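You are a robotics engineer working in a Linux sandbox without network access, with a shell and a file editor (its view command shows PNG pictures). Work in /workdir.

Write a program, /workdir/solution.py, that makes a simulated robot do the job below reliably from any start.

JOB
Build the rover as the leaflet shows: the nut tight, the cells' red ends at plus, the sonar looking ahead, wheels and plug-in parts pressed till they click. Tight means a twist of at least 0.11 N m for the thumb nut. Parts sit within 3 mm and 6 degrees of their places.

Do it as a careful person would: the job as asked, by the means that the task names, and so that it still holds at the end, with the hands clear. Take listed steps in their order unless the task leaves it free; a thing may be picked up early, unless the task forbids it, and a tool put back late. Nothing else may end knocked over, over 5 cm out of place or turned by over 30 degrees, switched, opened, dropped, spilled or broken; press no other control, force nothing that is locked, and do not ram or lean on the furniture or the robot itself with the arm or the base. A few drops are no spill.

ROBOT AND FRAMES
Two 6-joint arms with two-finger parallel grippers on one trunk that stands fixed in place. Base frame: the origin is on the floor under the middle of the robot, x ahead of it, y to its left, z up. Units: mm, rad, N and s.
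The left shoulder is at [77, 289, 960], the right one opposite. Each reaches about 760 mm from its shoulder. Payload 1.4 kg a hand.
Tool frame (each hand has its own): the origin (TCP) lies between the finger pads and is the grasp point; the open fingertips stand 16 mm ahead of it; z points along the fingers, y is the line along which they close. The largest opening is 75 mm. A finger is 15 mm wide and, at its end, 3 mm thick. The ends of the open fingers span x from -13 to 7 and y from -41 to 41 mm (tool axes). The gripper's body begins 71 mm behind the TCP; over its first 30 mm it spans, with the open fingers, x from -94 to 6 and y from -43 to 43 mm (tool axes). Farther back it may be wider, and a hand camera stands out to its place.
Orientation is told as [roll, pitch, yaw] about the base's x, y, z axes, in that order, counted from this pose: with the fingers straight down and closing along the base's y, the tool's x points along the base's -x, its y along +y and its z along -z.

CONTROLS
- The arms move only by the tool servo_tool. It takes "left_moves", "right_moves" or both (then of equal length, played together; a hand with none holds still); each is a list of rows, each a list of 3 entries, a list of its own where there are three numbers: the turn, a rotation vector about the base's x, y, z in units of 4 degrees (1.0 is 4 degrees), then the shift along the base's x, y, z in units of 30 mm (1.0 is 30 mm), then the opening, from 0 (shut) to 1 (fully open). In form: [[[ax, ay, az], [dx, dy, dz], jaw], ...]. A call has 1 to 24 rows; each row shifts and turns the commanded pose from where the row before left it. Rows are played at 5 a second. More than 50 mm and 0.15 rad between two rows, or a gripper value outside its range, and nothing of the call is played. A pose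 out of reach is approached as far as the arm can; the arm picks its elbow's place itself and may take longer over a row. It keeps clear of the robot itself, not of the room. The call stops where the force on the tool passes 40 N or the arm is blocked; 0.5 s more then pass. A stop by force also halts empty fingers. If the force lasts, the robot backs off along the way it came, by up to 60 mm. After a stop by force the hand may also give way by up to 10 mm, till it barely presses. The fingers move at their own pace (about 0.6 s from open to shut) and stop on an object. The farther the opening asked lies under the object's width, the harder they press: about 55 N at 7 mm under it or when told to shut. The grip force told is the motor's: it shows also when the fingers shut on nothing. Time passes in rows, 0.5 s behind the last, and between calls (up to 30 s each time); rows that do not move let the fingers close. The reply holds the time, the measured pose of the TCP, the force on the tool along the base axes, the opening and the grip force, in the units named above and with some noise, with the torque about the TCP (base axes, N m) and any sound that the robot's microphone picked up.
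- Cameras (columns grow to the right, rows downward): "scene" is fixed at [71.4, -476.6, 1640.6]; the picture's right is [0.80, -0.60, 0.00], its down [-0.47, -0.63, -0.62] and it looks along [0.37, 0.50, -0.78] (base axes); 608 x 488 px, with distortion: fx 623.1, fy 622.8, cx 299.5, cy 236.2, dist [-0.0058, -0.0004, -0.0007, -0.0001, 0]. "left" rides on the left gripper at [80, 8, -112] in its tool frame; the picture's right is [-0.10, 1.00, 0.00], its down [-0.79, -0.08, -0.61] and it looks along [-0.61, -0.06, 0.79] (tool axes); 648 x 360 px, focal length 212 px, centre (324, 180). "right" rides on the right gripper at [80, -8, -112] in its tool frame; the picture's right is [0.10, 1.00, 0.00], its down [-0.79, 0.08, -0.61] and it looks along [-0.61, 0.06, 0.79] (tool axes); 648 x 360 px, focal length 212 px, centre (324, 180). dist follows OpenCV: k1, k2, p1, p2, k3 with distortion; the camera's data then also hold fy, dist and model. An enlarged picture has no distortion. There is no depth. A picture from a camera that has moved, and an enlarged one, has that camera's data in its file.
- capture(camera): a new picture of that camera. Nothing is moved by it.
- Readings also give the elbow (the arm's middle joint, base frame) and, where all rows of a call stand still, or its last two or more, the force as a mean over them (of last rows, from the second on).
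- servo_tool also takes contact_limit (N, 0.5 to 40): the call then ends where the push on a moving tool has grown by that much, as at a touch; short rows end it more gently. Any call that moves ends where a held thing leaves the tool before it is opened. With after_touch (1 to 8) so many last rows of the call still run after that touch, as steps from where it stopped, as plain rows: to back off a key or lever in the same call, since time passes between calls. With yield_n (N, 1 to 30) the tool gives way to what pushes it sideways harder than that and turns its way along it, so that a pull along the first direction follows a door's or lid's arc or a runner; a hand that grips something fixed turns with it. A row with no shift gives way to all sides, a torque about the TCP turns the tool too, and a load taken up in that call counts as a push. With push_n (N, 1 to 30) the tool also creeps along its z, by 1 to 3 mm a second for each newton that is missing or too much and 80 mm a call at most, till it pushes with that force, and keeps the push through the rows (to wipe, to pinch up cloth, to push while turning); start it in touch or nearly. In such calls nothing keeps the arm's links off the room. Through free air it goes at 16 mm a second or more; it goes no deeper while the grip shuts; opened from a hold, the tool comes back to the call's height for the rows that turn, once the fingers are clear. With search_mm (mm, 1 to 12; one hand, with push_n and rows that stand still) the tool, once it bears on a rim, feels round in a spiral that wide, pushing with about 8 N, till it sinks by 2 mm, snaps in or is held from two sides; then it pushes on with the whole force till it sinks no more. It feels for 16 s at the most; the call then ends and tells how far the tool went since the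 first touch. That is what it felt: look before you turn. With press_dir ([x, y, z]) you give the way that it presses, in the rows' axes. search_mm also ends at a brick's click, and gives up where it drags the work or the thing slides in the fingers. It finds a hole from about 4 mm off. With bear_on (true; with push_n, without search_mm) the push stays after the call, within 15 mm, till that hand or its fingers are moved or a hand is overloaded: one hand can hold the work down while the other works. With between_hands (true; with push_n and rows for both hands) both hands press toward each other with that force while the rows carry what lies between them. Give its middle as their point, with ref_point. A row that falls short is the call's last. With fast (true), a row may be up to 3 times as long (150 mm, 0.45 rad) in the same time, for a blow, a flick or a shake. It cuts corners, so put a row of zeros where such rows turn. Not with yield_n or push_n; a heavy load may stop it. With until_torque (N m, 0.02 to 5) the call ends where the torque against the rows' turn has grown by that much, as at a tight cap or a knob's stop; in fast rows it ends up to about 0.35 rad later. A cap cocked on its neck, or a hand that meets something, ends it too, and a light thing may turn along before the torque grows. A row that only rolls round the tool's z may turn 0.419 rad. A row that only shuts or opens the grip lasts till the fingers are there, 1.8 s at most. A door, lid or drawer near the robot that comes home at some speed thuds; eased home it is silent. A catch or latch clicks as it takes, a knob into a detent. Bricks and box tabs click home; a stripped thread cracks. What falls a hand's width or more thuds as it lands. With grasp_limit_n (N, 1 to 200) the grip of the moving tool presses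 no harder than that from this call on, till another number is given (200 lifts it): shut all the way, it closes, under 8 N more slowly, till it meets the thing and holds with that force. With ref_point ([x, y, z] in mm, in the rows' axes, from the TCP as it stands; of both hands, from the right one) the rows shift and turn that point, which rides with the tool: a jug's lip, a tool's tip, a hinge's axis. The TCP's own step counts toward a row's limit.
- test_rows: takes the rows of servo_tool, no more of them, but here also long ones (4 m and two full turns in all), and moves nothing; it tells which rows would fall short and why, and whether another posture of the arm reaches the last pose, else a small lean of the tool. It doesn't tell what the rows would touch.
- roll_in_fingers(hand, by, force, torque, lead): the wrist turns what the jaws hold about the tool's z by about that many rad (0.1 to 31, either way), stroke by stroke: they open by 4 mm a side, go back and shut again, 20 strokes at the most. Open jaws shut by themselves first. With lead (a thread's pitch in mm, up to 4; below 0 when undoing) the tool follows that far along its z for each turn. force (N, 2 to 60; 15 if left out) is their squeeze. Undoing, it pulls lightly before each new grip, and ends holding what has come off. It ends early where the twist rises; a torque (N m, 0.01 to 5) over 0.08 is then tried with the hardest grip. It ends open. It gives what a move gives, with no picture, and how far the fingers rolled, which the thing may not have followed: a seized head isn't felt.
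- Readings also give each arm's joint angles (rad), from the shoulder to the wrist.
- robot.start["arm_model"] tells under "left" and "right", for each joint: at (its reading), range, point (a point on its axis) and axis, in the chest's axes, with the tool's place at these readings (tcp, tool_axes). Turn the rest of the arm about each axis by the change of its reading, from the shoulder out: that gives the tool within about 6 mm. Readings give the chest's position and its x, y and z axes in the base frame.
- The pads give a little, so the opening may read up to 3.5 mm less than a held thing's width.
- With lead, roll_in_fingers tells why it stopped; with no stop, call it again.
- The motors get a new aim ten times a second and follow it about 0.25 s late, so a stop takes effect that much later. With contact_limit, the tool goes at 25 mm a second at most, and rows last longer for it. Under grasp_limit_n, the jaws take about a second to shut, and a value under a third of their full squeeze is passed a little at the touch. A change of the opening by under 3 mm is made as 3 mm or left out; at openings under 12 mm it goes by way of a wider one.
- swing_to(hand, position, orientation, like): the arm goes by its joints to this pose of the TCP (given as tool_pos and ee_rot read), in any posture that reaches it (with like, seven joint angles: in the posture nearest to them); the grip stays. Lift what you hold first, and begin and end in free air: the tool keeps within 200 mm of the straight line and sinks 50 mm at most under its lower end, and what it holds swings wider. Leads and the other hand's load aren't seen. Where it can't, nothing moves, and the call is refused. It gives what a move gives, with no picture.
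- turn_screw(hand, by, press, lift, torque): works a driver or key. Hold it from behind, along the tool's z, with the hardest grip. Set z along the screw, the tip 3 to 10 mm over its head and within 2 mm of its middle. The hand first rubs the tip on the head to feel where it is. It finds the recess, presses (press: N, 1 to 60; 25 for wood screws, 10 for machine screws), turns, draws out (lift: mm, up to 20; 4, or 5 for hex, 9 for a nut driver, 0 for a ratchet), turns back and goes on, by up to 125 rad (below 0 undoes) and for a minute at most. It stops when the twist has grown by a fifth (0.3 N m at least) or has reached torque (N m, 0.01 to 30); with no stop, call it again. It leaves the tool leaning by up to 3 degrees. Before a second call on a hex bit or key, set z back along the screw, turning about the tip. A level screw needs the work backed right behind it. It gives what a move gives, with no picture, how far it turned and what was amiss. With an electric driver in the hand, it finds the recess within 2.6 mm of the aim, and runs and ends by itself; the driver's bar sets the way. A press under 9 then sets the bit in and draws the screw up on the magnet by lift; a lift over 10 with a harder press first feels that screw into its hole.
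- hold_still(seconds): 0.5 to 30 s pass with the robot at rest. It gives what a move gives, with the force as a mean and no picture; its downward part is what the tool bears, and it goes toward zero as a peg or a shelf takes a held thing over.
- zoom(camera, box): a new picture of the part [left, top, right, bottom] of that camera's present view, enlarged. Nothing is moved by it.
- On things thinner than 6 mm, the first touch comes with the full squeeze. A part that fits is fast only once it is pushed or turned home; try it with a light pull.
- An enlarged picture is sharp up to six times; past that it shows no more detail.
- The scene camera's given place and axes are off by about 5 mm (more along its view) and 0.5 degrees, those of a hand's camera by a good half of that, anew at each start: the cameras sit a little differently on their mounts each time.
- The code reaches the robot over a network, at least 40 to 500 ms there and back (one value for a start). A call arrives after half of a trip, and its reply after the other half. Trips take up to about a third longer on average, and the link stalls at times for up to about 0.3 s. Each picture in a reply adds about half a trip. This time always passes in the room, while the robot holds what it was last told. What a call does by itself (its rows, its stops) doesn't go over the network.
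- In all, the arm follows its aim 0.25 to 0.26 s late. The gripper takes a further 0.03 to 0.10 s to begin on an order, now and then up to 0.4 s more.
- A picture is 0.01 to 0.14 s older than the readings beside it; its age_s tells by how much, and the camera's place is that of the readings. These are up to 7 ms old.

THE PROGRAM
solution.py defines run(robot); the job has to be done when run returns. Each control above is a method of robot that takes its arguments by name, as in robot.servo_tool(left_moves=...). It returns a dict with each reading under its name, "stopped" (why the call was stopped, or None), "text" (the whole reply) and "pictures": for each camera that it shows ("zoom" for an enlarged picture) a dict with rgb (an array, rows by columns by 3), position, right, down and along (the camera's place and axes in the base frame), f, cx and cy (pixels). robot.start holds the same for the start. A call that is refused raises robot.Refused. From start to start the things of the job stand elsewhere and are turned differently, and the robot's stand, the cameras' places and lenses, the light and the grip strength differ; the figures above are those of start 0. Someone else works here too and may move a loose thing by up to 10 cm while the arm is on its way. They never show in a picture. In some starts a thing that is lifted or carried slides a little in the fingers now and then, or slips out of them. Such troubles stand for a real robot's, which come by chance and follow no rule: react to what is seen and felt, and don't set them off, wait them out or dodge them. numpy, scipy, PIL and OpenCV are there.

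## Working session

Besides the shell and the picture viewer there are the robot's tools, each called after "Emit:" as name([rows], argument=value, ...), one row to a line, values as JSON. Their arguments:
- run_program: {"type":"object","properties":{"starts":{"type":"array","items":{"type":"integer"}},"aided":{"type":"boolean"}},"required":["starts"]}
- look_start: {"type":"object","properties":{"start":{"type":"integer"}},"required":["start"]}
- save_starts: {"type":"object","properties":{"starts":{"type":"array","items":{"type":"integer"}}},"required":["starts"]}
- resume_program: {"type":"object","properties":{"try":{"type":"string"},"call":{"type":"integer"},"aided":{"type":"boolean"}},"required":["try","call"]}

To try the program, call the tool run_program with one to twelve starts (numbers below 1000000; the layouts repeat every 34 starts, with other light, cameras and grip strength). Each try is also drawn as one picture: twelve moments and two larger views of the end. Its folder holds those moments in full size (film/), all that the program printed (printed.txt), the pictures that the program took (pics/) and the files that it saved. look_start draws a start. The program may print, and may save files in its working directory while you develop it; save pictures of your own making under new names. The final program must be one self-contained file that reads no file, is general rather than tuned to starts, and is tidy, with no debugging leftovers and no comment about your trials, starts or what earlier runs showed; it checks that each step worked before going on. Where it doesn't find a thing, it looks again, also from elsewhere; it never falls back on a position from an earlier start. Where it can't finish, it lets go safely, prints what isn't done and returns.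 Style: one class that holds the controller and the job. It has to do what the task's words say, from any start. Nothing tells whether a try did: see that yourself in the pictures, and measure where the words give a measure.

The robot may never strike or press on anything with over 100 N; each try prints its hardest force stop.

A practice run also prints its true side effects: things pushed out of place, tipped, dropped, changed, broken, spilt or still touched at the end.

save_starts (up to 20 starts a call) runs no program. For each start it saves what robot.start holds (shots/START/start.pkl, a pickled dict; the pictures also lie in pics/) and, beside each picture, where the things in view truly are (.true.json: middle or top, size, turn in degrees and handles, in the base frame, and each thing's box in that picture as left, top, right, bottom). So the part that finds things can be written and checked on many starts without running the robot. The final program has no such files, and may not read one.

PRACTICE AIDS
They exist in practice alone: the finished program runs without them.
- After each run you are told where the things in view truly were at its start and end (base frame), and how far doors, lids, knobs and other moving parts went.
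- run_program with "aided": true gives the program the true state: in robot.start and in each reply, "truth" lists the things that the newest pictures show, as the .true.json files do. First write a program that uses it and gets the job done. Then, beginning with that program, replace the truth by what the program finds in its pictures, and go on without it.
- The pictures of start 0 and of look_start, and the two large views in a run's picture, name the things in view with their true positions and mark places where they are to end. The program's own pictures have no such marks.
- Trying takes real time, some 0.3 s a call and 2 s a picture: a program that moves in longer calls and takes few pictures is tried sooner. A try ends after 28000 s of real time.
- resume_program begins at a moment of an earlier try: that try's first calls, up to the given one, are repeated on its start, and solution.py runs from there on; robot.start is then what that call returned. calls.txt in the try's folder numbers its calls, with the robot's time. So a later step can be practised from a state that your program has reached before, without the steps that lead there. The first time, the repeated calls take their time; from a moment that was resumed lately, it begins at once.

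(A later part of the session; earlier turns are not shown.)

Emit:
run_program(starts=[13,15,17,10,12,4,6,7,8,9,26,31])

```text
start 13: the program ran to its end; ended at 2903 s after 1510 calls; force stops 0; side effects: none; picture: runs/069_start13/film.png
truly, at the start (base frame, mm): rover chassis middle [383.0, -10.0, 766.0], turned -90.0 degrees; gear motor middle [365.0, 206.0, 750.0], turned -78.0 degrees; gear motor middle [273.0, -162.0, 750.0], turned -106.0 degrees; motor clamp middle [306.0, 298.0, 746.0], turned -66.0 degrees; rover wheel middle [499.0, 259.0, 768.0], turned 179.0 degrees; round cell middle [456.0, 220.0, 755.0], turned -91.0 degrees; line sensor middle [353.0, -149.0, 747.0], turned -5.0 degrees; rover wheel middle [497.0, 179.0, 768.0], turned 179.0 degrees; round cell middle [416.0, 221.0, 755.0], turned -91.0 degrees; line sensor middle [503.0, -251.0, 747.0], turned -3.0 degrees; thumb nut middle [512.0, 105.0, 747.0], turned 53.0 degrees; rover controller middle [413.0, 81.0, 748.0], turned -90.0 degrees; radio module middle [215.0, -73.0, 748.0], turned -67.0 degrees; sonar module middle [405.0, -157.0, 750.0], turned 74.0 degrees; tail lamp middle [477.0, -151.0, 748.0], turned 95.0 degrees; small propeller middle [255.0, 595.0, 746.0], turned -86.0 degrees
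truly, at the end (base frame, mm): rover chassis middle [377.0, -75.0, 766.0], turned -91.0 degrees; gear motor middle [447.0, -40.0, 762.0], turned -90.0 degrees; gear motor middle [446.0, -111.0, 762.0], turned -94.0 degrees; motor clamp middle [446.0, -75.0, 774.0], turned -90.0 degrees; rover wheel middle [446.0, -135.0, 762.0], turned 180.0 degrees; round cell middle [397.0, -75.0, 761.0], turned -91.0 degrees; line sensor middle [271.0, -37.0, 765.0], turned -91.0 degrees; rover wheel middle [447.0, -16.0, 762.0], turned -1.0 degrees; round cell middle [355.0, -75.0, 762.0], turned -90.0 degrees; line sensor middle [270.0, -111.0, 765.0], turned -1.0 degrees; thumb nut middle [447.0, -76.0, 788.0], turned -163.0 degrees; rover controller middle [312.0, -54.0, 760.0], turned -91.0 degrees; radio module middle [311.0, -105.0, 760.0], turned 89.0 degrees; sonar module middle [336.0, -197.0, 754.0], turned -180.0 degrees; tail lamp middle [488.0, -76.0, 770.0], turned 99.0 degrees; leaflet middle [648.0, -39.0, 873.0], turned -90.0 degrees
Setback (bring the chassis within reach): stopped in row 5 (right hand): the held thing left the tool; the commanded pose is now the measured one.
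Setback (bring the chassis within reach): the gear motor slipped out of the fingers.
Setback (bring the chassis within reach): stopped in row 8 (right hand): the held thing left the tool; the commanded pose is now the measured one.
Setback (bring the chassis within reach): the gear motor slipped out of the fingers.
Setback (mount the cell): stopped in row 8 (left hand): the held thing left the tool; the commanded pose is now the measured one.
Setback (mount the cell): the cell slipped out of the fingers.
 "/workdir/lib.py", line 1093, in route
    self.swing(arm, self.command(arm))
    ~~~~~~~~~~^^^^^^^^^^^^^^^^^^^^^^^^ "/workdir/lib.py", line 938, in swing
    self.note(self.robot.swing_to(hand=arm.side, position=aim[:3, 3].tolist(), orientation=orientation.tolist(),
    ~~~~~~~~~^^^^^^^^^^^^^^^^^^^^^^^^^^^^^^^^^^^^^^^^^^^^^^^^^^^^^^^^^^^^^^^^^^^^^^^^^^^^^^^^^^^^^^^^^^^^^^^^^^^
                                  like=list(self.reading[arm.side + "_joint angles"])))
                                  ^^^^^^^^^^^^^^^^^^^^^^^^^^^^^^^^^^^^^^^^^^^^^^^^^^^^^ "/workdir/devbot.py", line 31, in note
    if reply['clock']>self.cap: raise TimeoutError('cap')
                                ^^^^^^^^^^^^^^^^^^^^^^^^^
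TimeoutError: cap

start 15: the program ran to its end; ended at 1981 s after 1182 calls; force stops 0; side effects: none; picture: runs/069_start15/film.png
truly, at the start (base frame, mm): rover chassis middle [388.0, 70.0, 766.0], turned -87.0 degrees; gear motor middle [388.0, 178.0, 750.0], turned -85.0 degrees; gear motor middle [266.0, -80.0, 750.0], turned -87.0 degrees; motor clamp middle [226.0, 107.0, 746.0], turned 89.0 degrees; rover wheel middle [481.0, 393.0, 768.0], turned 167.0 degrees; round cell middle [431.0, 363.0, 755.0], turned -103.0 degrees; line sensor middle [458.0, -145.0, 747.0], turned -11.0 degrees; rover wheel middle [463.0, 315.0, 768.0], turned 167.0 degrees; round cell middle [392.0, 372.0, 755.0], turned -103.0 degrees; line sensor middle [335.0, -159.0, 747.0], turned -159.0 degrees; thumb nut middle [400.0, 238.0, 747.0], turned -129.0 degrees; rover controller middle [218.0, 21.0, 748.0], turned 59.0 degrees; radio module middle [518.0, -220.0, 748.0], turned -120.0 degrees; sonar module middle [404.0, -86.0, 750.0], turned 88.0 degrees; tail lamp middle [268.0, -164.0, 748.0], turned -161.0 degrees; wheel rest middle [438.0, 362.0, 747.0], turned -103.0 degrees
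truly, at the end (base frame, mm): rover chassis middle [382.0, 84.0, 766.0], turned -90.0 degrees; gear motor middle [451.0, 119.0, 762.0], turned -60.0 degrees; gear motor middle [451.0, 48.0, 762.0], turned -91.0 degrees; motor clamp middle [451.0, 84.0, 774.0], turned 90.0 degrees; rover wheel middle [451.0, 24.0, 762.0], turned -1.0 degrees; round cell middle [401.0, 84.0, 761.0], turned -90.0 degrees; line sensor middle [276.0, 121.0, 765.0], turned -90.0 degrees; rover wheel middle [451.0, 143.0, 762.0], turned 0.0 degrees; round cell middle [359.0, 84.0, 761.0], turned -90.0 degrees; line sensor middle [275.0, 47.0, 765.0], turned 179.0 degrees; thumb nut middle [451.0, 84.0, 788.0], turned -145.0 degrees; rover controller middle [317.0, 104.0, 760.0], turned -91.0 degrees; radio module middle [316.0, 53.0, 760.0], turned -90.0 degrees; sonar module middle [271.0, 85.0, 766.0], turned -90.0 degrees; tail lamp middle [492.0, 84.0, 770.0], turned -92.0 degrees; small propeller middle [255.0, 695.0, 746.0], turned -86.0 degrees
Setback (mount the gear motor): the gear motor is not where it was.
Setback (mount the line sensor): stopped in row 8 (right hand): the held thing left the tool; the commanded pose is now the measured one.
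Setback (mount the line sensor): the line sensor slipped out of the fingers.
The rover is built.

start 17: the program ran to its end; ended at 2832 s after 1438 calls; force stops 0; side effects: none; picture: runs/069_start17/film.png
truly, at the start (base frame, mm): rover chassis middle [389.0, -5.0, 766.0], turned -94.0 degrees; gear motor middle [238.0, 166.0, 750.0], turned -107.0 degrees; gear motor middle [317.0, -109.0, 750.0], turned -52.0 degrees; motor clamp middle [360.0, 105.0, 746.0], turned 113.0 degrees; rover wheel middle [437.0, 274.0, 768.0], turned 173.0 degrees; round cell middle [390.0, 240.0, 755.0], turned -97.0 degrees; line sensor middle [369.0, -162.0, 747.0], turned 102.0 degrees; rover wheel middle [427.0, 195.0, 768.0], turned 173.0 degrees; round cell middle [350.0, 245.0, 755.0], turned -97.0 degrees; line sensor middle [365.0, -216.0, 747.0], turned -61.0 degrees; thumb nut middle [503.0, 136.0, 747.0], turned 68.0 degrees; rover controller middle [224.0, 16.0, 748.0], turned -170.0 degrees; radio module middle [337.0, -278.0, 748.0], turned -31.0 degrees; sonar module middle [309.0, -202.0, 750.0], turned 49.0 degrees; tail lamp middle [505.0, -323.0, 748.0], turned -2.0 degrees; wheel rest middle [397.0, 239.0, 747.0], turned -97.0 degrees
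truly, at the end (base frame, mm): rover chassis middle [382.0, 67.0, 766.0], turned -91.0 degrees; gear motor middle [451.0, 30.0, 762.0], turned 88.0 degrees; gear motor middle [451.0, 102.0, 762.0], turned 110.0 degrees; motor clamp middle [451.0, 66.0, 774.0], turned 89.0 degrees; rover wheel middle [452.0, 126.0, 762.0], turned -1.0 degrees; round cell middle [401.0, 67.0, 761.0], turned -91.0 degrees; line sensor middle [276.0, 105.0, 765.0], turned -1.0 degrees; rover wheel middle [450.0, 6.0, 762.0], turned 180.0 degrees; round cell middle [359.0, 67.0, 761.0], turned -91.0 degrees; line sensor middle [275.0, 31.0, 765.0], turned 180.0 degrees; rover controller middle [316.0, 88.0, 760.0], turned -91.0 degrees; radio module middle [316.0, 37.0, 760.0], turned 89.0 degrees; sonar module middle [271.0, 68.0, 766.0], turned -91.0 degrees; tail lamp middle [492.0, 66.0, 770.0], turned 59.0 degrees; small propeller middle [411.0, 595.0, 746.0], turned -92.0 degrees; flight battery middle [500.0, 585.0, 752.0], turned -87.0 degrees
Setback (mount the controller): the controller cannot be taken as it was seen to lie.
The rover is built.

start 10: the program ran to its end; ended at 2501 s after 1382 calls; force stops 1, the hardest at 42 N; side effects: none; picture: runs/069_start10/film.png
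truly, at the start (base frame, mm): rover chassis middle [391.0, 89.0, 766.0], turned -80.0 degrees; gear motor middle [305.0, 210.0, 750.0], turned -115.0 degrees; gear motor middle [362.0, -80.0, 750.0], turned -77.0 degrees; motor clamp middle [673.0, 376.0, 746.0], turned -26.0 degrees; rover wheel middle [498.0, 399.0, 768.0], turned -167.0 degrees; round cell middle [467.0, 350.0, 755.0], turned -77.0 degrees; line sensor middle [516.0, 197.0, 747.0], turned -16.0 degrees; rover wheel middle [516.0, 321.0, 768.0], turned -167.0 degrees; round cell middle [428.0, 341.0, 755.0], turned -77.0 degrees; line sensor middle [328.0, -146.0, 747.0], turned 161.0 degrees; thumb nut middle [442.0, 187.0, 747.0], turned -169.0 degrees; rover controller middle [521.0, -44.0, 748.0], turned 77.0 degrees; radio module middle [469.0, -269.0, 748.0], turned -18.0 degrees; sonar module middle [452.0, -136.0, 750.0], turned -8.0 degrees; tail lamp middle [582.0, -163.0, 748.0], turned -117.0 degrees; wheel rest middle [473.0, 352.0, 747.0], turned -77.0 degrees
truly, at the end (base frame, mm): rover chassis middle [377.0, 133.0, 766.0], turned -90.0 degrees; gear motor middle [446.0, 97.0, 762.0], turned 78.0 degrees; gear motor middle [446.0, 168.0, 762.0], turned 91.0 degrees; motor clamp middle [446.0, 132.0, 774.0], turned -90.0 degrees; rover wheel middle [447.0, 192.0, 762.0], turned 0.0 degrees; round cell middle [396.0, 133.0, 761.0], turned -91.0 degrees; line sensor middle [271.0, 171.0, 765.0], turned 179.0 degrees; rover wheel middle [446.0, 73.0, 762.0], turned -1.0 degrees; round cell middle [354.0, 133.0, 761.0], turned -90.0 degrees; line sensor middle [270.0, 97.0, 765.0], turned 1.0 degrees; thumb nut middle [446.0, 132.0, 788.0], turned 107.0 degrees; rover controller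 middle [311.0, 153.0, 760.0], turned -90.0 degrees; radio module middle [311.0, 102.0, 760.0], turned 89.0 degrees; sonar module middle [266.0, 134.0, 766.0], turned -91.0 degrees; tail lamp middle [487.0, 132.0, 770.0], turned 16.0 degrees; wheel rest middle [473.0, 352.0, 747.0], turned -77.0 degrees
Setback (mount the line sensor): stopped in row 12 (left hand): the force on the tool passed its limit at 42 N (the readings are from after the stop); the commanded pose is now the measured one.
Setback (mount the line sensor): the line sensor does not go in.
Setback (bring the chassis within reach): the line sensor is not where it was put.
The rover is built.

start 12: the program ran to its end; ended at 2315 s after 1189 calls; force stops 0; side effects: none; picture: runs/069_start12/film.png
truly, at the start (base frame, mm): rover chassis middle [488.0, 56.0, 766.0], turned -95.0 degrees; gear motor middle [320.0, 127.0, 750.0], turned -94.0 degrees; gear motor middle [484.0, -53.0, 750.0], turned -102.0 degrees; motor clamp middle [377.0, 306.0, 746.0], turned -127.0 degrees; rover wheel middle [581.0, 329.0, 768.0], turned 159.0 degrees; round cell middle [527.0, 306.0, 755.0], turned -111.0 degrees; line sensor middle [426.0, -32.0, 747.0], turned -81.0 degrees; rover wheel middle [553.0, 254.0, 768.0], turned 159.0 degrees; round cell middle [490.0, 320.0, 755.0], turned -111.0 degrees; line sensor middle [348.0, -77.0, 747.0], turned 77.0 degrees; thumb nut middle [490.0, 162.0, 747.0], turned -65.0 degrees; rover controller middle [389.0, 160.0, 748.0], turned 30.0 degrees; radio module middle [546.0, -281.0, 748.0], turned -163.0 degrees; sonar module middle [495.0, -120.0, 750.0], turned 4.0 degrees; tail lamp middle [478.0, -266.0, 748.0], turned -121.0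 degrees; small propeller middle [355.0, 645.0, 746.0], turned -86.0 degrees
truly, at the end (base frame, mm): rover chassis middle [421.0, 127.0, 766.0], turned -89.0 degrees; gear motor middle [490.0, 164.0, 762.0], turned 130.0 degrees; gear motor middle [491.0, 93.0, 762.0], turned -88.0 degrees; motor clamp middle [490.0, 129.0, 774.0], turned 91.0 degrees; rover wheel middle [492.0, 68.0, 762.0], turned 2.0 degrees; round cell middle [527.0, 306.0, 755.0], turned -111.0 degrees; line sensor middle [426.0, -32.0, 747.0], turned -81.0 degrees; rover wheel middle [489.0, 188.0, 762.0], turned 1.0 degrees; round cell middle [490.0, 320.0, 755.0], turned -111.0 degrees; line sensor middle [348.0, -77.0, 747.0], turned 77.0 degrees; thumb nut middle [491.0, 128.0, 788.0], turned 84.0 degrees; rover controller middle [401.0, 239.0, 748.0], turned 0.0 degrees; radio module middle [546.0, -281.0, 748.0], turned -163.0 degrees; sonar module middle [495.0, -120.0, 750.0], turned 4.0 degrees; tail lamp middle [478.0, -266.0, 748.0], turned -121.0 degrees; small propeller middle [355.0, 645.0, 746.0], turned -86.0 degrees
Setback (find the parts): the chassis is nowhere to be seen.
Setback (find the parts): the chassis is nowhere to be seen.
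Setback (bring the chassis within reach): the thumb nut is not where it was.
Setback (press the wheels home): a wheel is not pressed home.
Setback (press the wheels home): stopped in row 18 (right hand): the arm was blocked; the commanded pose is now the measured one.
Setback (press the wheels home): stopped in row 18 (right hand): the arm was blocked; the commanded pose is now the measured one.
Setback (press the wheels home): stopped in row 16 (right hand): the arm was blocked; the commanded pose is now the measured one.
Setback (press the wheels home): stopped in row 18 (right hand): the arm was blocked; the commanded pose is now the measured one.
Setback (press the wheels home): stopped in row 18 (right hand): the arm was blocked; the commanded pose is now the measured one.
Setback (press the wheels home): stopped in row 18 (right hand): the arm was blocked; the commanded pose is now the measured one.
Not done: press the wheels home, and what follows that in the leaflet.

start 4: the program ran to its end; ended at 2596 s after 1438 calls; force stops 0; side effects: none; picture: runs/069_start4/film.png
truly, at the start (base frame, mm): rover chassis middle [442.0, 56.0, 766.0], turned -80.0 degrees; gear motor middle [395.0, 216.0, 750.0], turned -97.0 degrees; gear motor middle [485.0, -158.0, 750.0], turned -108.0 degrees; motor clamp middle [553.0, 409.0, 746.0], turned 150.0 degrees; rover wheel middle [538.0, 265.0, 768.0], turned 178.0 degrees; round cell middle [494.0, 226.0, 755.0], turned -92.0 degrees; line sensor middle [351.0, -314.0, 747.0], turned 153.0 degrees; rover wheel middle [535.0, 185.0, 768.0], turned 178.0 degrees; round cell middle [454.0, 228.0, 755.0], turned -92.0 degrees; line sensor middle [359.0, -207.0, 747.0], turned -180.0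 degrees; thumb nut middle [607.0, 40.0, 747.0], turned -78.0 degrees; rover controller middle [334.0, 195.0, 748.0], turned 126.0 degrees; radio module middle [386.0, -71.0, 748.0], turned 101.0 degrees; sonar module middle [401.0, -263.0, 750.0], turned -1.0 degrees; tail lamp middle [663.0, -161.0, 748.0], turned 172.0 degrees; small propeller middle [355.0, 645.0, 746.0], turned -86.0 degrees
truly, at the end (base frame, mm): rover chassis middle [399.0, -164.0, 766.0], turned -92.0 degrees; gear motor middle [469.0, -131.0, 762.0], turned -91.0 degrees; gear motor middle [467.0, -202.0, 762.0], turned -117.0 degrees; motor clamp middle [468.0, -167.0, 774.0], turned -92.0 degrees; rover wheel middle [470.0, -106.0, 762.0], turned -2.0 degrees; round cell middle [418.0, -165.0, 761.0], turned -91.0 degrees; line sensor middle [291.0, -198.0, 765.0], turned 89.0 degrees; rover wheel middle [466.0, -226.0, 762.0], turned 178.0 degrees; round cell middle [376.0, -163.0, 761.0], turned -91.0 degrees; line sensor middle [293.0, -124.0, 765.0], turned 178.0 degrees; thumb nut middle [468.0, -166.0, 788.0], turned -120.0 degrees; rover controller middle [334.0, -142.0, 760.0], turned -92.0 degrees; radio module middle [332.0, -193.0, 760.0], turned 89.0 degrees; sonar module middle [288.0, -161.0, 766.0], turned -92.0 degrees; tail lamp middle [509.0, -167.0, 770.0], turned -107.0 degrees; small propeller middle [355.0, 645.0, 746.0], turned -86.0 degrees
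Setback (mount the thumb nut): the thumb nut is not where it was.
The rover is built.

start 6: the program ran to its end; ended at 2298 s after 1185 calls; force stops 0; side effects: none; picture: runs/069_start6/film.png
truly, at the start (base frame, mm): rover chassis middle [406.0, -12.0, 766.0], turned -91.0 degrees; gear motor middle [364.0, 123.0, 750.0], turned -127.0 degrees; gear motor middle [381.0, -221.0, 750.0], turned -95.0 degrees; motor clamp middle [301.0, 221.0, 746.0], turned 35.0 degrees; rover wheel middle [536.0, 290.0, 768.0], turned 153.0 degrees; round cell middle [481.0, 273.0, 755.0], turned -117.0 degrees; line sensor middle [522.0, -99.0, 747.0], turned 61.0 degrees; rover wheel middle [500.0, 218.0, 768.0], turned 153.0 degrees; round cell middle [445.0, 291.0, 755.0], turned -117.0 degrees; line sensor middle [508.0, -160.0, 747.0], turned 122.0 degrees; thumb nut middle [502.0, 82.0, 747.0], turned 40.0 degrees; rover controller middle [409.0, -114.0, 748.0], turned 1.0 degrees; radio module middle [486.0, -214.0, 748.0], turned -9.0 degrees; sonar module middle [300.0, -208.0, 750.0], turned 106.0 degrees; tail lamp middle [478.0, -361.0, 748.0], turned -99.0 degrees; wheel rest middle [487.0, 270.0, 747.0], turned -117.0 degrees
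truly, at the end (base frame, mm): rover chassis middle [378.0, -73.0, 766.0], turned -91.0 degrees; gear motor middle [448.0, -39.0, 762.0], turned -90.0 degrees; gear motor middle [446.0, -110.0, 762.0], turned -114.0 degrees; motor clamp middle [447.0, -75.0, 774.0], turned -91.0 degrees; rover wheel middle [446.0, -134.0, 762.0], turned 179.0 degrees; round cell middle [397.0, -74.0, 762.0], turned -91.0 degrees; line sensor middle [272.0, -34.0, 765.0], turned -2.0 degrees; round cell middle [355.0, -73.0, 762.0], turned -91.0 degrees; line sensor middle [270.0, -108.0, 765.0], turned -1.0 degrees; thumb nut middle [447.0, -75.0, 788.0], turned -18.0 degrees; rover controller middle [313.0, -52.0, 760.0], turned 89.0 degrees; radio module middle [312.0, -103.0, 760.0], turned 89.0 degrees; sonar module middle [267.0, -71.0, 766.0], turned -91.0 degrees; tail lamp middle [488.0, -76.0, 770.0], turned -123.0 degrees; small propeller middle [305.0, 595.0, 746.0], turned -86.0 degrees; small propeller middle [357.0, 595.0, 746.0], turned -89.0 degrees
The rover is built.

start 7: the program ran to its end; ended at 1844 s after 1085 calls; force stops 0; side effects: none; picture: runs/069_start7/film.png
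truly, at the start (base frame, mm): rover chassis middle [432.0, 97.0, 766.0], turned -86.0 degrees; gear motor middle [299.0, 240.0, 750.0], turned -120.0 degrees; gear motor middle [459.0, -29.0, 750.0], turned -92.0 degrees; motor clamp middle [368.0, 229.0, 746.0], turned -10.0 degrees; rover wheel middle [542.0, 341.0, 768.0], turned 179.0 degrees; round cell middle [499.0, 302.0, 755.0], turned -91.0 degrees; line sensor middle [436.0, -213.0, 747.0], turned 127.0 degrees; rover wheel middle [541.0, 261.0, 768.0], turned 179.0 degrees; round cell middle [459.0, 302.0, 755.0], turned -91.0 degrees; line sensor middle [533.0, -4.0, 747.0], turned 38.0 degrees; thumb nut middle [538.0, 197.0, 747.0], turned -68.0 degrees; rover controller middle [466.0, -132.0, 748.0], turned -52.0 degrees; radio module middle [341.0, -313.0, 748.0], turned -159.0 degrees; sonar module middle [370.0, -33.0, 750.0], turned -142.0 degrees; tail lamp middle [401.0, -137.0, 748.0], turned 146.0 degrees; small propeller middle [305.0, 695.0, 746.0], turned -86.0 degrees
truly, at the end (base frame, mm): rover chassis middle [394.0, 110.0, 766.0], turned -86.0 degrees; gear motor middle [466.0, 79.0, 762.0], turned 93.0 degrees; gear motor middle [461.0, 150.0, 762.0], turned 94.0 degrees; motor clamp middle [463.0, 115.0, 774.0], turned -86.0 degrees; rover wheel middle [468.0, 55.0, 762.0], turned 5.0 degrees; round cell middle [414.0, 111.0, 761.0], turned -86.0 degrees; line sensor middle [290.0, 65.0, 765.0], turned 4.0 degrees; rover wheel middle [459.0, 174.0, 762.0], turned 4.0 degrees; round cell middle [372.0, 108.0, 761.0], turned -86.0 degrees; line sensor middle [285.0, 139.0, 765.0], turned 3.0 degrees; thumb nut middle [463.0, 114.0, 788.0], turned -16.0 degrees; rover controller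 middle [327.0, 125.0, 760.0], turned 94.0 degrees; radio module middle [331.0, 74.0, 760.0], turned -86.0 degrees; sonar module middle [284.0, 102.0, 766.0], turned -87.0 degrees; tail lamp middle [504.0, 117.0, 770.0], turned 83.0 degrees; small propeller middle [305.0, 695.0, 746.0], turned -86.0 degrees
The rover is built.

start 8: the program ran to its end; ended at 2394 s after 1246 calls; force stops 0; side effects: none; picture: runs/069_start8/film.png
truly, at the start (base frame, mm): rover chassis middle [422.0, -41.0, 766.0], turned -86.0 degrees; gear motor middle [348.0, 131.0, 750.0], turned -86.0 degrees; gear motor middle [371.0, -251.0, 750.0], turned -55.0 degrees; motor clamp middle [424.0, 329.0, 746.0], turned 10.0 degrees; rover wheel middle [519.0, 235.0, 768.0], turned 177.0 degrees; round cell middle [475.0, 197.0, 755.0], turned -93.0 degrees; line sensor middle [463.0, -317.0, 747.0], turned 138.0 degrees; rover wheel middle [515.0, 155.0, 768.0], turned 177.0 degrees; round cell middle [435.0, 199.0, 755.0], turned -93.0 degrees; line sensor middle [501.0, -132.0, 747.0], turned 6.0 degrees; thumb nut middle [478.0, 71.0, 747.0], turned 74.0 degrees; rover controller middle [599.0, -439.0, 748.0], turned 97.0 degrees; radio module middle [458.0, -380.0, 748.0], turned -8.0 degrees; sonar module middle [340.0, -432.0, 750.0], turned 88.0 degrees; tail lamp middle [330.0, -168.0, 748.0], turned 74.0 degrees; small propeller middle [305.0, 545.0, 746.0], turned -86.0 degrees
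truly, at the end (base frame, mm): rover chassis middle [371.0, -110.0, 766.0], turned -87.0 degrees; gear motor middle [442.0, -142.0, 762.0], turned 126.0 degrees; motor clamp middle [440.0, -107.0, 774.0], turned -87.0 degrees; round cell middle [390.0, -109.0, 761.0], turned -87.0 degrees; line sensor middle [263.0, -78.0, 765.0], turned 3.0 degrees; rover wheel middle [443.0, -166.0, 762.0], turned -177.0 degrees; round cell middle [348.0, -111.0, 761.0], turned -87.0 degrees; line sensor middle [266.0, -152.0, 765.0], turned 2.0 degrees; thumb nut middle [440.0, -106.0, 788.0], turned 10.0 degrees; rover controller middle [304.0, -93.0, 760.0], turned 93.0 degrees; radio module middle [307.0, -144.0, 760.0], turned 93.0 degrees; sonar module middle [261.0, -115.0, 766.0], turned -87.0 degrees; tail lamp middle [481.0, -104.0, 770.0], turned 116.0 degrees; small propeller middle [305.0, 545.0, 746.0], turned -86.0 degrees; small propeller middle [357.0, 545.0, 746.0], turned -89.0 degrees; small propeller middle [409.0, 545.0, 746.0], turned -95.0 degrees
Setback (mount the gear motor): the gear motor is not where it was.
The rover is built.

start 9: the program ran to its end; ended at 2199 s after 1226 calls; force stops 0; side effects: none; picture: runs/069_start9/film.png
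truly, at the start (base frame, mm): rover chassis middle [388.0, -113.0, 766.0], turned -90.0 degrees; gear motor middle [378.0, -10.0, 750.0], turned -119.0 degrees; gear motor middle [396.0, -234.0, 750.0], turned -111.0 degrees; motor clamp middle [277.0, 3.0, 746.0], turned -155.0 degrees; rover wheel middle [429.0, 190.0, 768.0], turned -152.0 degrees; round cell middle [411.0, 135.0, 755.0], turned -62.0 degrees; line sensor middle [463.0, -272.0, 747.0], turned 39.0 degrees; rover wheel middle [467.0, 120.0, 768.0], turned -152.0 degrees; round cell middle [376.0, 116.0, 755.0], turned -62.0 degrees; line sensor middle [256.0, -265.0, 747.0], turned -130.0 degrees; thumb nut middle [472.0, -12.0, 747.0], turned -114.0 degrees; rover controller middle [401.0, -415.0, 748.0], turned 51.0 degrees; radio module middle [284.0, -218.0, 748.0], turned 119.0 degrees; sonar module middle [467.0, -225.0, 750.0], turned 177.0 degrees; tail lamp middle [304.0, -261.0, 748.0], turned -171.0 degrees; small propeller middle [307.0, 495.0, 746.0], turned -89.0 degrees
truly, at the end (base frame, mm): rover chassis middle [378.0, -110.0, 766.0], turned -89.0 degrees; gear motor middle [447.0, -74.0, 762.0], turned -87.0 degrees; gear motor middle [448.0, -145.0, 762.0], turned -133.0 degrees; motor clamp middle [447.0, -109.0, 774.0], turned -89.0 degrees; rover wheel middle [449.0, -169.0, 762.0], turned -179.0 degrees; round cell middle [356.0, -111.0, 761.0], turned -88.0 degrees; line sensor middle [271.0, -75.0, 765.0], turned 1.0 degrees; rover wheel middle [447.0, -49.0, 762.0], turned 1.0 degrees; round cell middle [398.0, -110.0, 761.0], turned -89.0 degrees; line sensor middle [272.0, -149.0, 765.0], turned 1.0 degrees; thumb nut middle [448.0, -109.0, 788.0], turned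 142.0 degrees; rover controller middle [312.0, -91.0, 760.0], turned 91.0 degrees; radio module middle [313.0, -142.0, 760.0], turned -89.0 degrees; sonar module middle [268.0, -112.0, 766.0], turned -89.0 degrees; tail lamp middle [489.0, -108.0, 770.0], turned 162.0 degrees; small propeller middle [255.0, 495.0, 746.0], turned -86.0 degrees
Setback (mount the cell): the cell is not where it was.
The rover is built.

start 26: the program ran to its end; ended at 2901 s after 1517 calls; force stops 0; side effects: none; picture: runs/069_start26/film.png
truly, at the start (base frame, mm): rover chassis middle [458.0, -83.0, 766.0], turned 109.0 degrees; gear motor middle [311.0, 108.0, 750.0], turned -126.0 degrees; gear motor middle [323.0, -219.0, 750.0], turned -95.0 degrees; motor clamp middle [474.0, 382.0, 746.0], turned -2.0 degrees; rover wheel middle [472.0, 180.0, 768.0], turned -168.0 degrees; round cell middle [440.0, 132.0, 755.0], turned -78.0 degrees; line sensor middle [276.0, -63.0, 747.0], turned 108.0 degrees; rover wheel middle [489.0, 102.0, 768.0], turned -168.0 degrees; round cell middle [401.0, 123.0, 755.0], turned -78.0 degrees; line sensor middle [407.0, -288.0, 747.0], turned 57.0 degrees; thumb nut middle [569.0, 45.0, 747.0], turned -1.0 degrees; rover controller middle [288.0, -288.0, 748.0], turned -89.0 degrees; radio module middle [314.0, -347.0, 748.0], turned 126.0 degrees; sonar module middle [547.0, -428.0, 750.0], turned 53.0 degrees; tail lamp middle [284.0, -127.0, 748.0], turned -123.0 degrees; small propeller middle [305.0, 545.0, 746.0], turned -86.0 degrees
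truly, at the end (base frame, mm): rover chassis middle [380.0, -186.0, 766.0], turned 80.0 degrees; gear motor middle [317.0, -139.0, 762.0], turned -98.0 degrees; gear motor middle [306.0, -209.0, 762.0], turned -155.0 degrees; motor clamp middle [312.0, -175.0, 774.0], turned -99.0 degrees; rover wheel middle [321.0, -115.0, 762.0], turned -9.0 degrees; round cell middle [361.0, -183.0, 761.0], turned 80.0 degrees; line sensor middle [479.0, -240.0, 765.0], turned -10.0 degrees; rover wheel middle [302.0, -233.0, 762.0], turned -10.0 degrees; round cell middle [402.0, -190.0, 761.0], turned 80.0 degrees; line sensor middle [491.0, -168.0, 766.0], turned -100.0 degrees; thumb nut middle [311.0, -174.0, 788.0], turned -29.0 degrees; rover controller middle [441.0, -217.0, 760.0], turned -100.0 degrees; radio module middle [450.0, -166.0, 760.0], turned 80.0 degrees; sonar module middle [547.0, -428.0, 750.0], turned 53.0 degrees; tail lamp middle [480.0, -326.0, 748.0], turned -90.0 degrees; small propeller middle [305.0, 545.0, 746.0], turned -86.0 degrees
Setback (press the line sensor home): the line sensor does not go home.
Setback (press the line sensor home): the line sensor does not go home.
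Setback (bring the chassis within reach): the line sensor was missed by the fingers.
Setback (mount the line sensor): the line sensor is not where it was slid.
Setback (mount the line sensor): the line sensor is not where it was slid.
Setback (mount the line sensor): the line sensor has been moved.
Setback (mount the line sensor): the line sensor is not where it was.
 "/workdir/lib.py", line 1093, in route
    self.swing(arm, self.command(arm))
    ~~~~~~~~~~^^^^^^^^^^^^^^^^^^^^^^^^ "/workdir/lib.py", line 938, in swing
    self.note(self.robot.swing_to(hand=arm.side, position=aim[:3, 3].tolist(), orientation=orientation.tolist(),
    ~~~~~~~~~^^^^^^^^^^^^^^^^^^^^^^^^^^^^^^^^^^^^^^^^^^^^^^^^^^^^^^^^^^^^^^^^^^^^^^^^^^^^^^^^^^^^^^^^^^^^^^^^^^^
                                  like=list(self.reading[arm.side + "_joint angles"])))
                                  ^^^^^^^^^^^^^^^^^^^^^^^^^^^^^^^^^^^^^^^^^^^^^^^^^^^^^ "/workdir/devbot.py", line 31, in note
    if reply['clock']>self.cap: raise TimeoutError('cap')
                                ^^^^^^^^^^^^^^^^^^^^^^^^^
TimeoutError: cap

start 31: the program ran to its end; ended at 2152 s after 1336 calls; force stops 0; side effects: none; picture: runs/069_start31/film.png
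truly, at the start (base frame, mm): rover chassis middle [448.0, -33.0, 766.0], turned 176.0 degrees; gear motor middle [346.0, 169.0, 750.0], turned -110.0 degrees; gear motor middle [319.0, -160.0, 750.0], turned -90.0 degrees; motor clamp middle [429.0, 379.0, 746.0], turned -89.0 degrees; rover wheel middle [518.0, 289.0, 768.0], turned 178.0 degrees; round cell middle [475.0, 251.0, 755.0], turned -92.0 degrees; line sensor middle [569.0, 126.0, 747.0], turned -11.0 degrees; rover wheel middle [515.0, 209.0, 768.0], turned 178.0 degrees; round cell middle [435.0, 252.0, 755.0], turned -92.0 degrees; line sensor middle [306.0, 40.0, 747.0], turned -34.0 degrees; thumb nut middle [550.0, -45.0, 747.0], turned 28.0 degrees; rover controller middle [313.0, -309.0, 748.0], turned -169.0 degrees; radio module middle [308.0, -31.0, 748.0], turned -114.0 degrees; sonar module middle [421.0, -211.0, 750.0], turned -124.0 degrees; tail lamp middle [519.0, -212.0, 748.0], turned -56.0 degrees; wheel rest middle [481.0, 250.0, 747.0], turned -92.0 degrees
truly, at the end (base frame, mm): rover chassis middle [372.0, 85.0, 766.0], turned -88.0 degrees; gear motor middle [439.0, 123.0, 762.0], turned -157.0 degrees; gear motor middle [442.0, 52.0, 762.0], turned -87.0 degrees; motor clamp middle [440.0, 88.0, 774.0], turned 92.0 degrees; rover wheel middle [443.0, 28.0, 762.0], turned -177.0 degrees; round cell middle [391.0, 86.0, 761.0], turned -88.0 degrees; line sensor middle [264.0, 118.0, 765.0], turned -88.0 degrees; rover wheel middle [438.0, 147.0, 762.0], turned 2.0 degrees; round cell middle [349.0, 84.0, 761.0], turned -88.0 degrees; line sensor middle [267.0, 44.0, 765.0], turned 2.0 degrees; thumb nut middle [441.0, 88.0, 788.0], turned 113.0 degrees; rover controller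 middle [305.0, 102.0, 760.0], turned -87.0 degrees; radio module middle [307.0, 51.0, 760.0], turned -88.0 degrees; sonar module middle [261.0, 80.0, 766.0], turned -88.0 degrees; tail lamp middle [482.0, 89.0, 770.0], turned 18.0 degrees; small propeller middle [305.0, 645.0, 746.0], turned -86.0 degrees
Setback (bring the chassis within reach): the line sensor is not where it was.
The rover is built.
```

```bash
cd /workdir; ls; wc -l src/*.py
```

```text
__pycache__
at.py
build.py
calib.py
chk.py
crop.py
dev.py
devbot.py
ed.py
final.py
harness.py
head.txt
kin.py
lg.sh
lib.py
make.py
mock.py
mon.sh
mont.py
pics
plot.py
pm.py
runs
shots
sol_full.py
solution.py
src
src_065
start0
t1.py
t10.py
t11.py
t12.py
t13.py
t14.out
t14.py
t15.py
t16.py
t17.py
t18.py
t19.py
t2.py
t20.py
t21.py
t22.py
t23.py
t24.py
t25.py
t26.py
t27.py
t28.py
t29.py
t3.py
t30.py
t31.py
t32.py
t33.py
t34.py
t35.py
t4.py
t40.py
t41.py
t42.py
t43.py
t44.py
t45.py
t46.py
t47.py
t48.py
t5.py
t6.py
t7.py
t8.py
t9.py
tmp
tr.py
x_wheel.py
    68 src/a_geom.py
    78 src/b_shapes.py
   143 src/c_models.py
   170 src/d_vision.py
    52 src/d_wtints.py
   229 src/e_arm.py
   394 src/f_motion.py
   194 src/g_see.py
   181 src/g_survey.py
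   117 src/h_plan.py
    96 src/h_station.py
   336 src/i_handle.py
   223 src/j_steps.py
   158 src/k_job.py
  2439 total
```

```bash
cd /workdir; grep -h "PLAIN\|SWAY" runs/069_start*/log.txt | head -150; ls runs | tail -14
```

```text
1272.4 PLAIN 12
1325.1 PLAIN 12
1445.2 PLAIN 21
1514.1 PLAIN 16
1759.8 PLAIN 21
2222.1 SWAY 29
2349.2 PLAIN 21
2488.0 PLAIN 25
2024.9 PLAIN 12
2154.1 PLAIN 8
2243.7 PLAIN 29
2370.7 PLAIN 20
2484.3 SWAY 21
2661.2 SWAY 25
2822.5 SWAY 13
1208.6 PLAIN 16
1262.7 PLAIN 16
1329.8 PLAIN 21
1411.1 PLAIN 28
1536.5 PLAIN 29
1652.1 PLAIN 21
1801.3 PLAIN 21
1968.5 PLAIN 21
1760.0 PLAIN 20
1823.3 PLAIN 16
2030.0 PLAIN 29
2102.4 PLAIN 16
2224.6 PLAIN 29
2349.7 PLAIN 21
2671.1 SWAY 17
2818.3 PLAIN 21
1408.8 PLAIN 16
1533.3 SWAY 16
1627.2 SWAY 29
1691.8 PLAIN 24
1834.0 PLAIN 29
1383.2 PLAIN 12
1471.0 PLAIN 25
1521.5 PLAIN 20
1688.6 SWAY 33
1858.5 PLAIN 29
2024.0 SWAY 25
2139.4 PLAIN 21
1612.4 PLAIN 12
1872.8 PLAIN 29
1974.6 PLAIN 20
2101.4 PLAIN 25
2268.6 SWAY 29
2430.8 PLAIN 29
2583.9 PLAIN 29
1414.3 PLAIN 8
1480.6 PLAIN 12
1557.4 SWAY 25
1625.6 SWAY 24
1806.8 PLAIN 25
1973.1 SWAY 21
2119.3 PLAIN 25
2283.8 PLAIN 21
1177.5 PLAIN 12
1224.4 PLAIN 12
1294.2 SWAY 17
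1349.0 SWAY 12
1448.7 PLAIN 21
1544.3 PLAIN 17
1830.9 PLAIN 25
1498.9 PLAIN 12
1559.9 PLAIN 16
1671.0 SWAY 37
1750.4 SWAY 24
1927.4 PLAIN 33
2085.2 SWAY 21
2249.5 PLAIN 13
2380.0 PLAIN 21
1416.7 SWAY 16
1498.6 SWAY 25
1596.3 PLAIN 32
1757.4 PLAIN 17
1907.0 SWAY 17
2059.0 SWAY 17
2185.1 PLAIN 21
067_start9
068_start9
069_start10
069_start12
069_start13
069_start15
069_start17
069_start26
069_start31
069_start4
069_start6
069_start7
069_start8
069_start9
```

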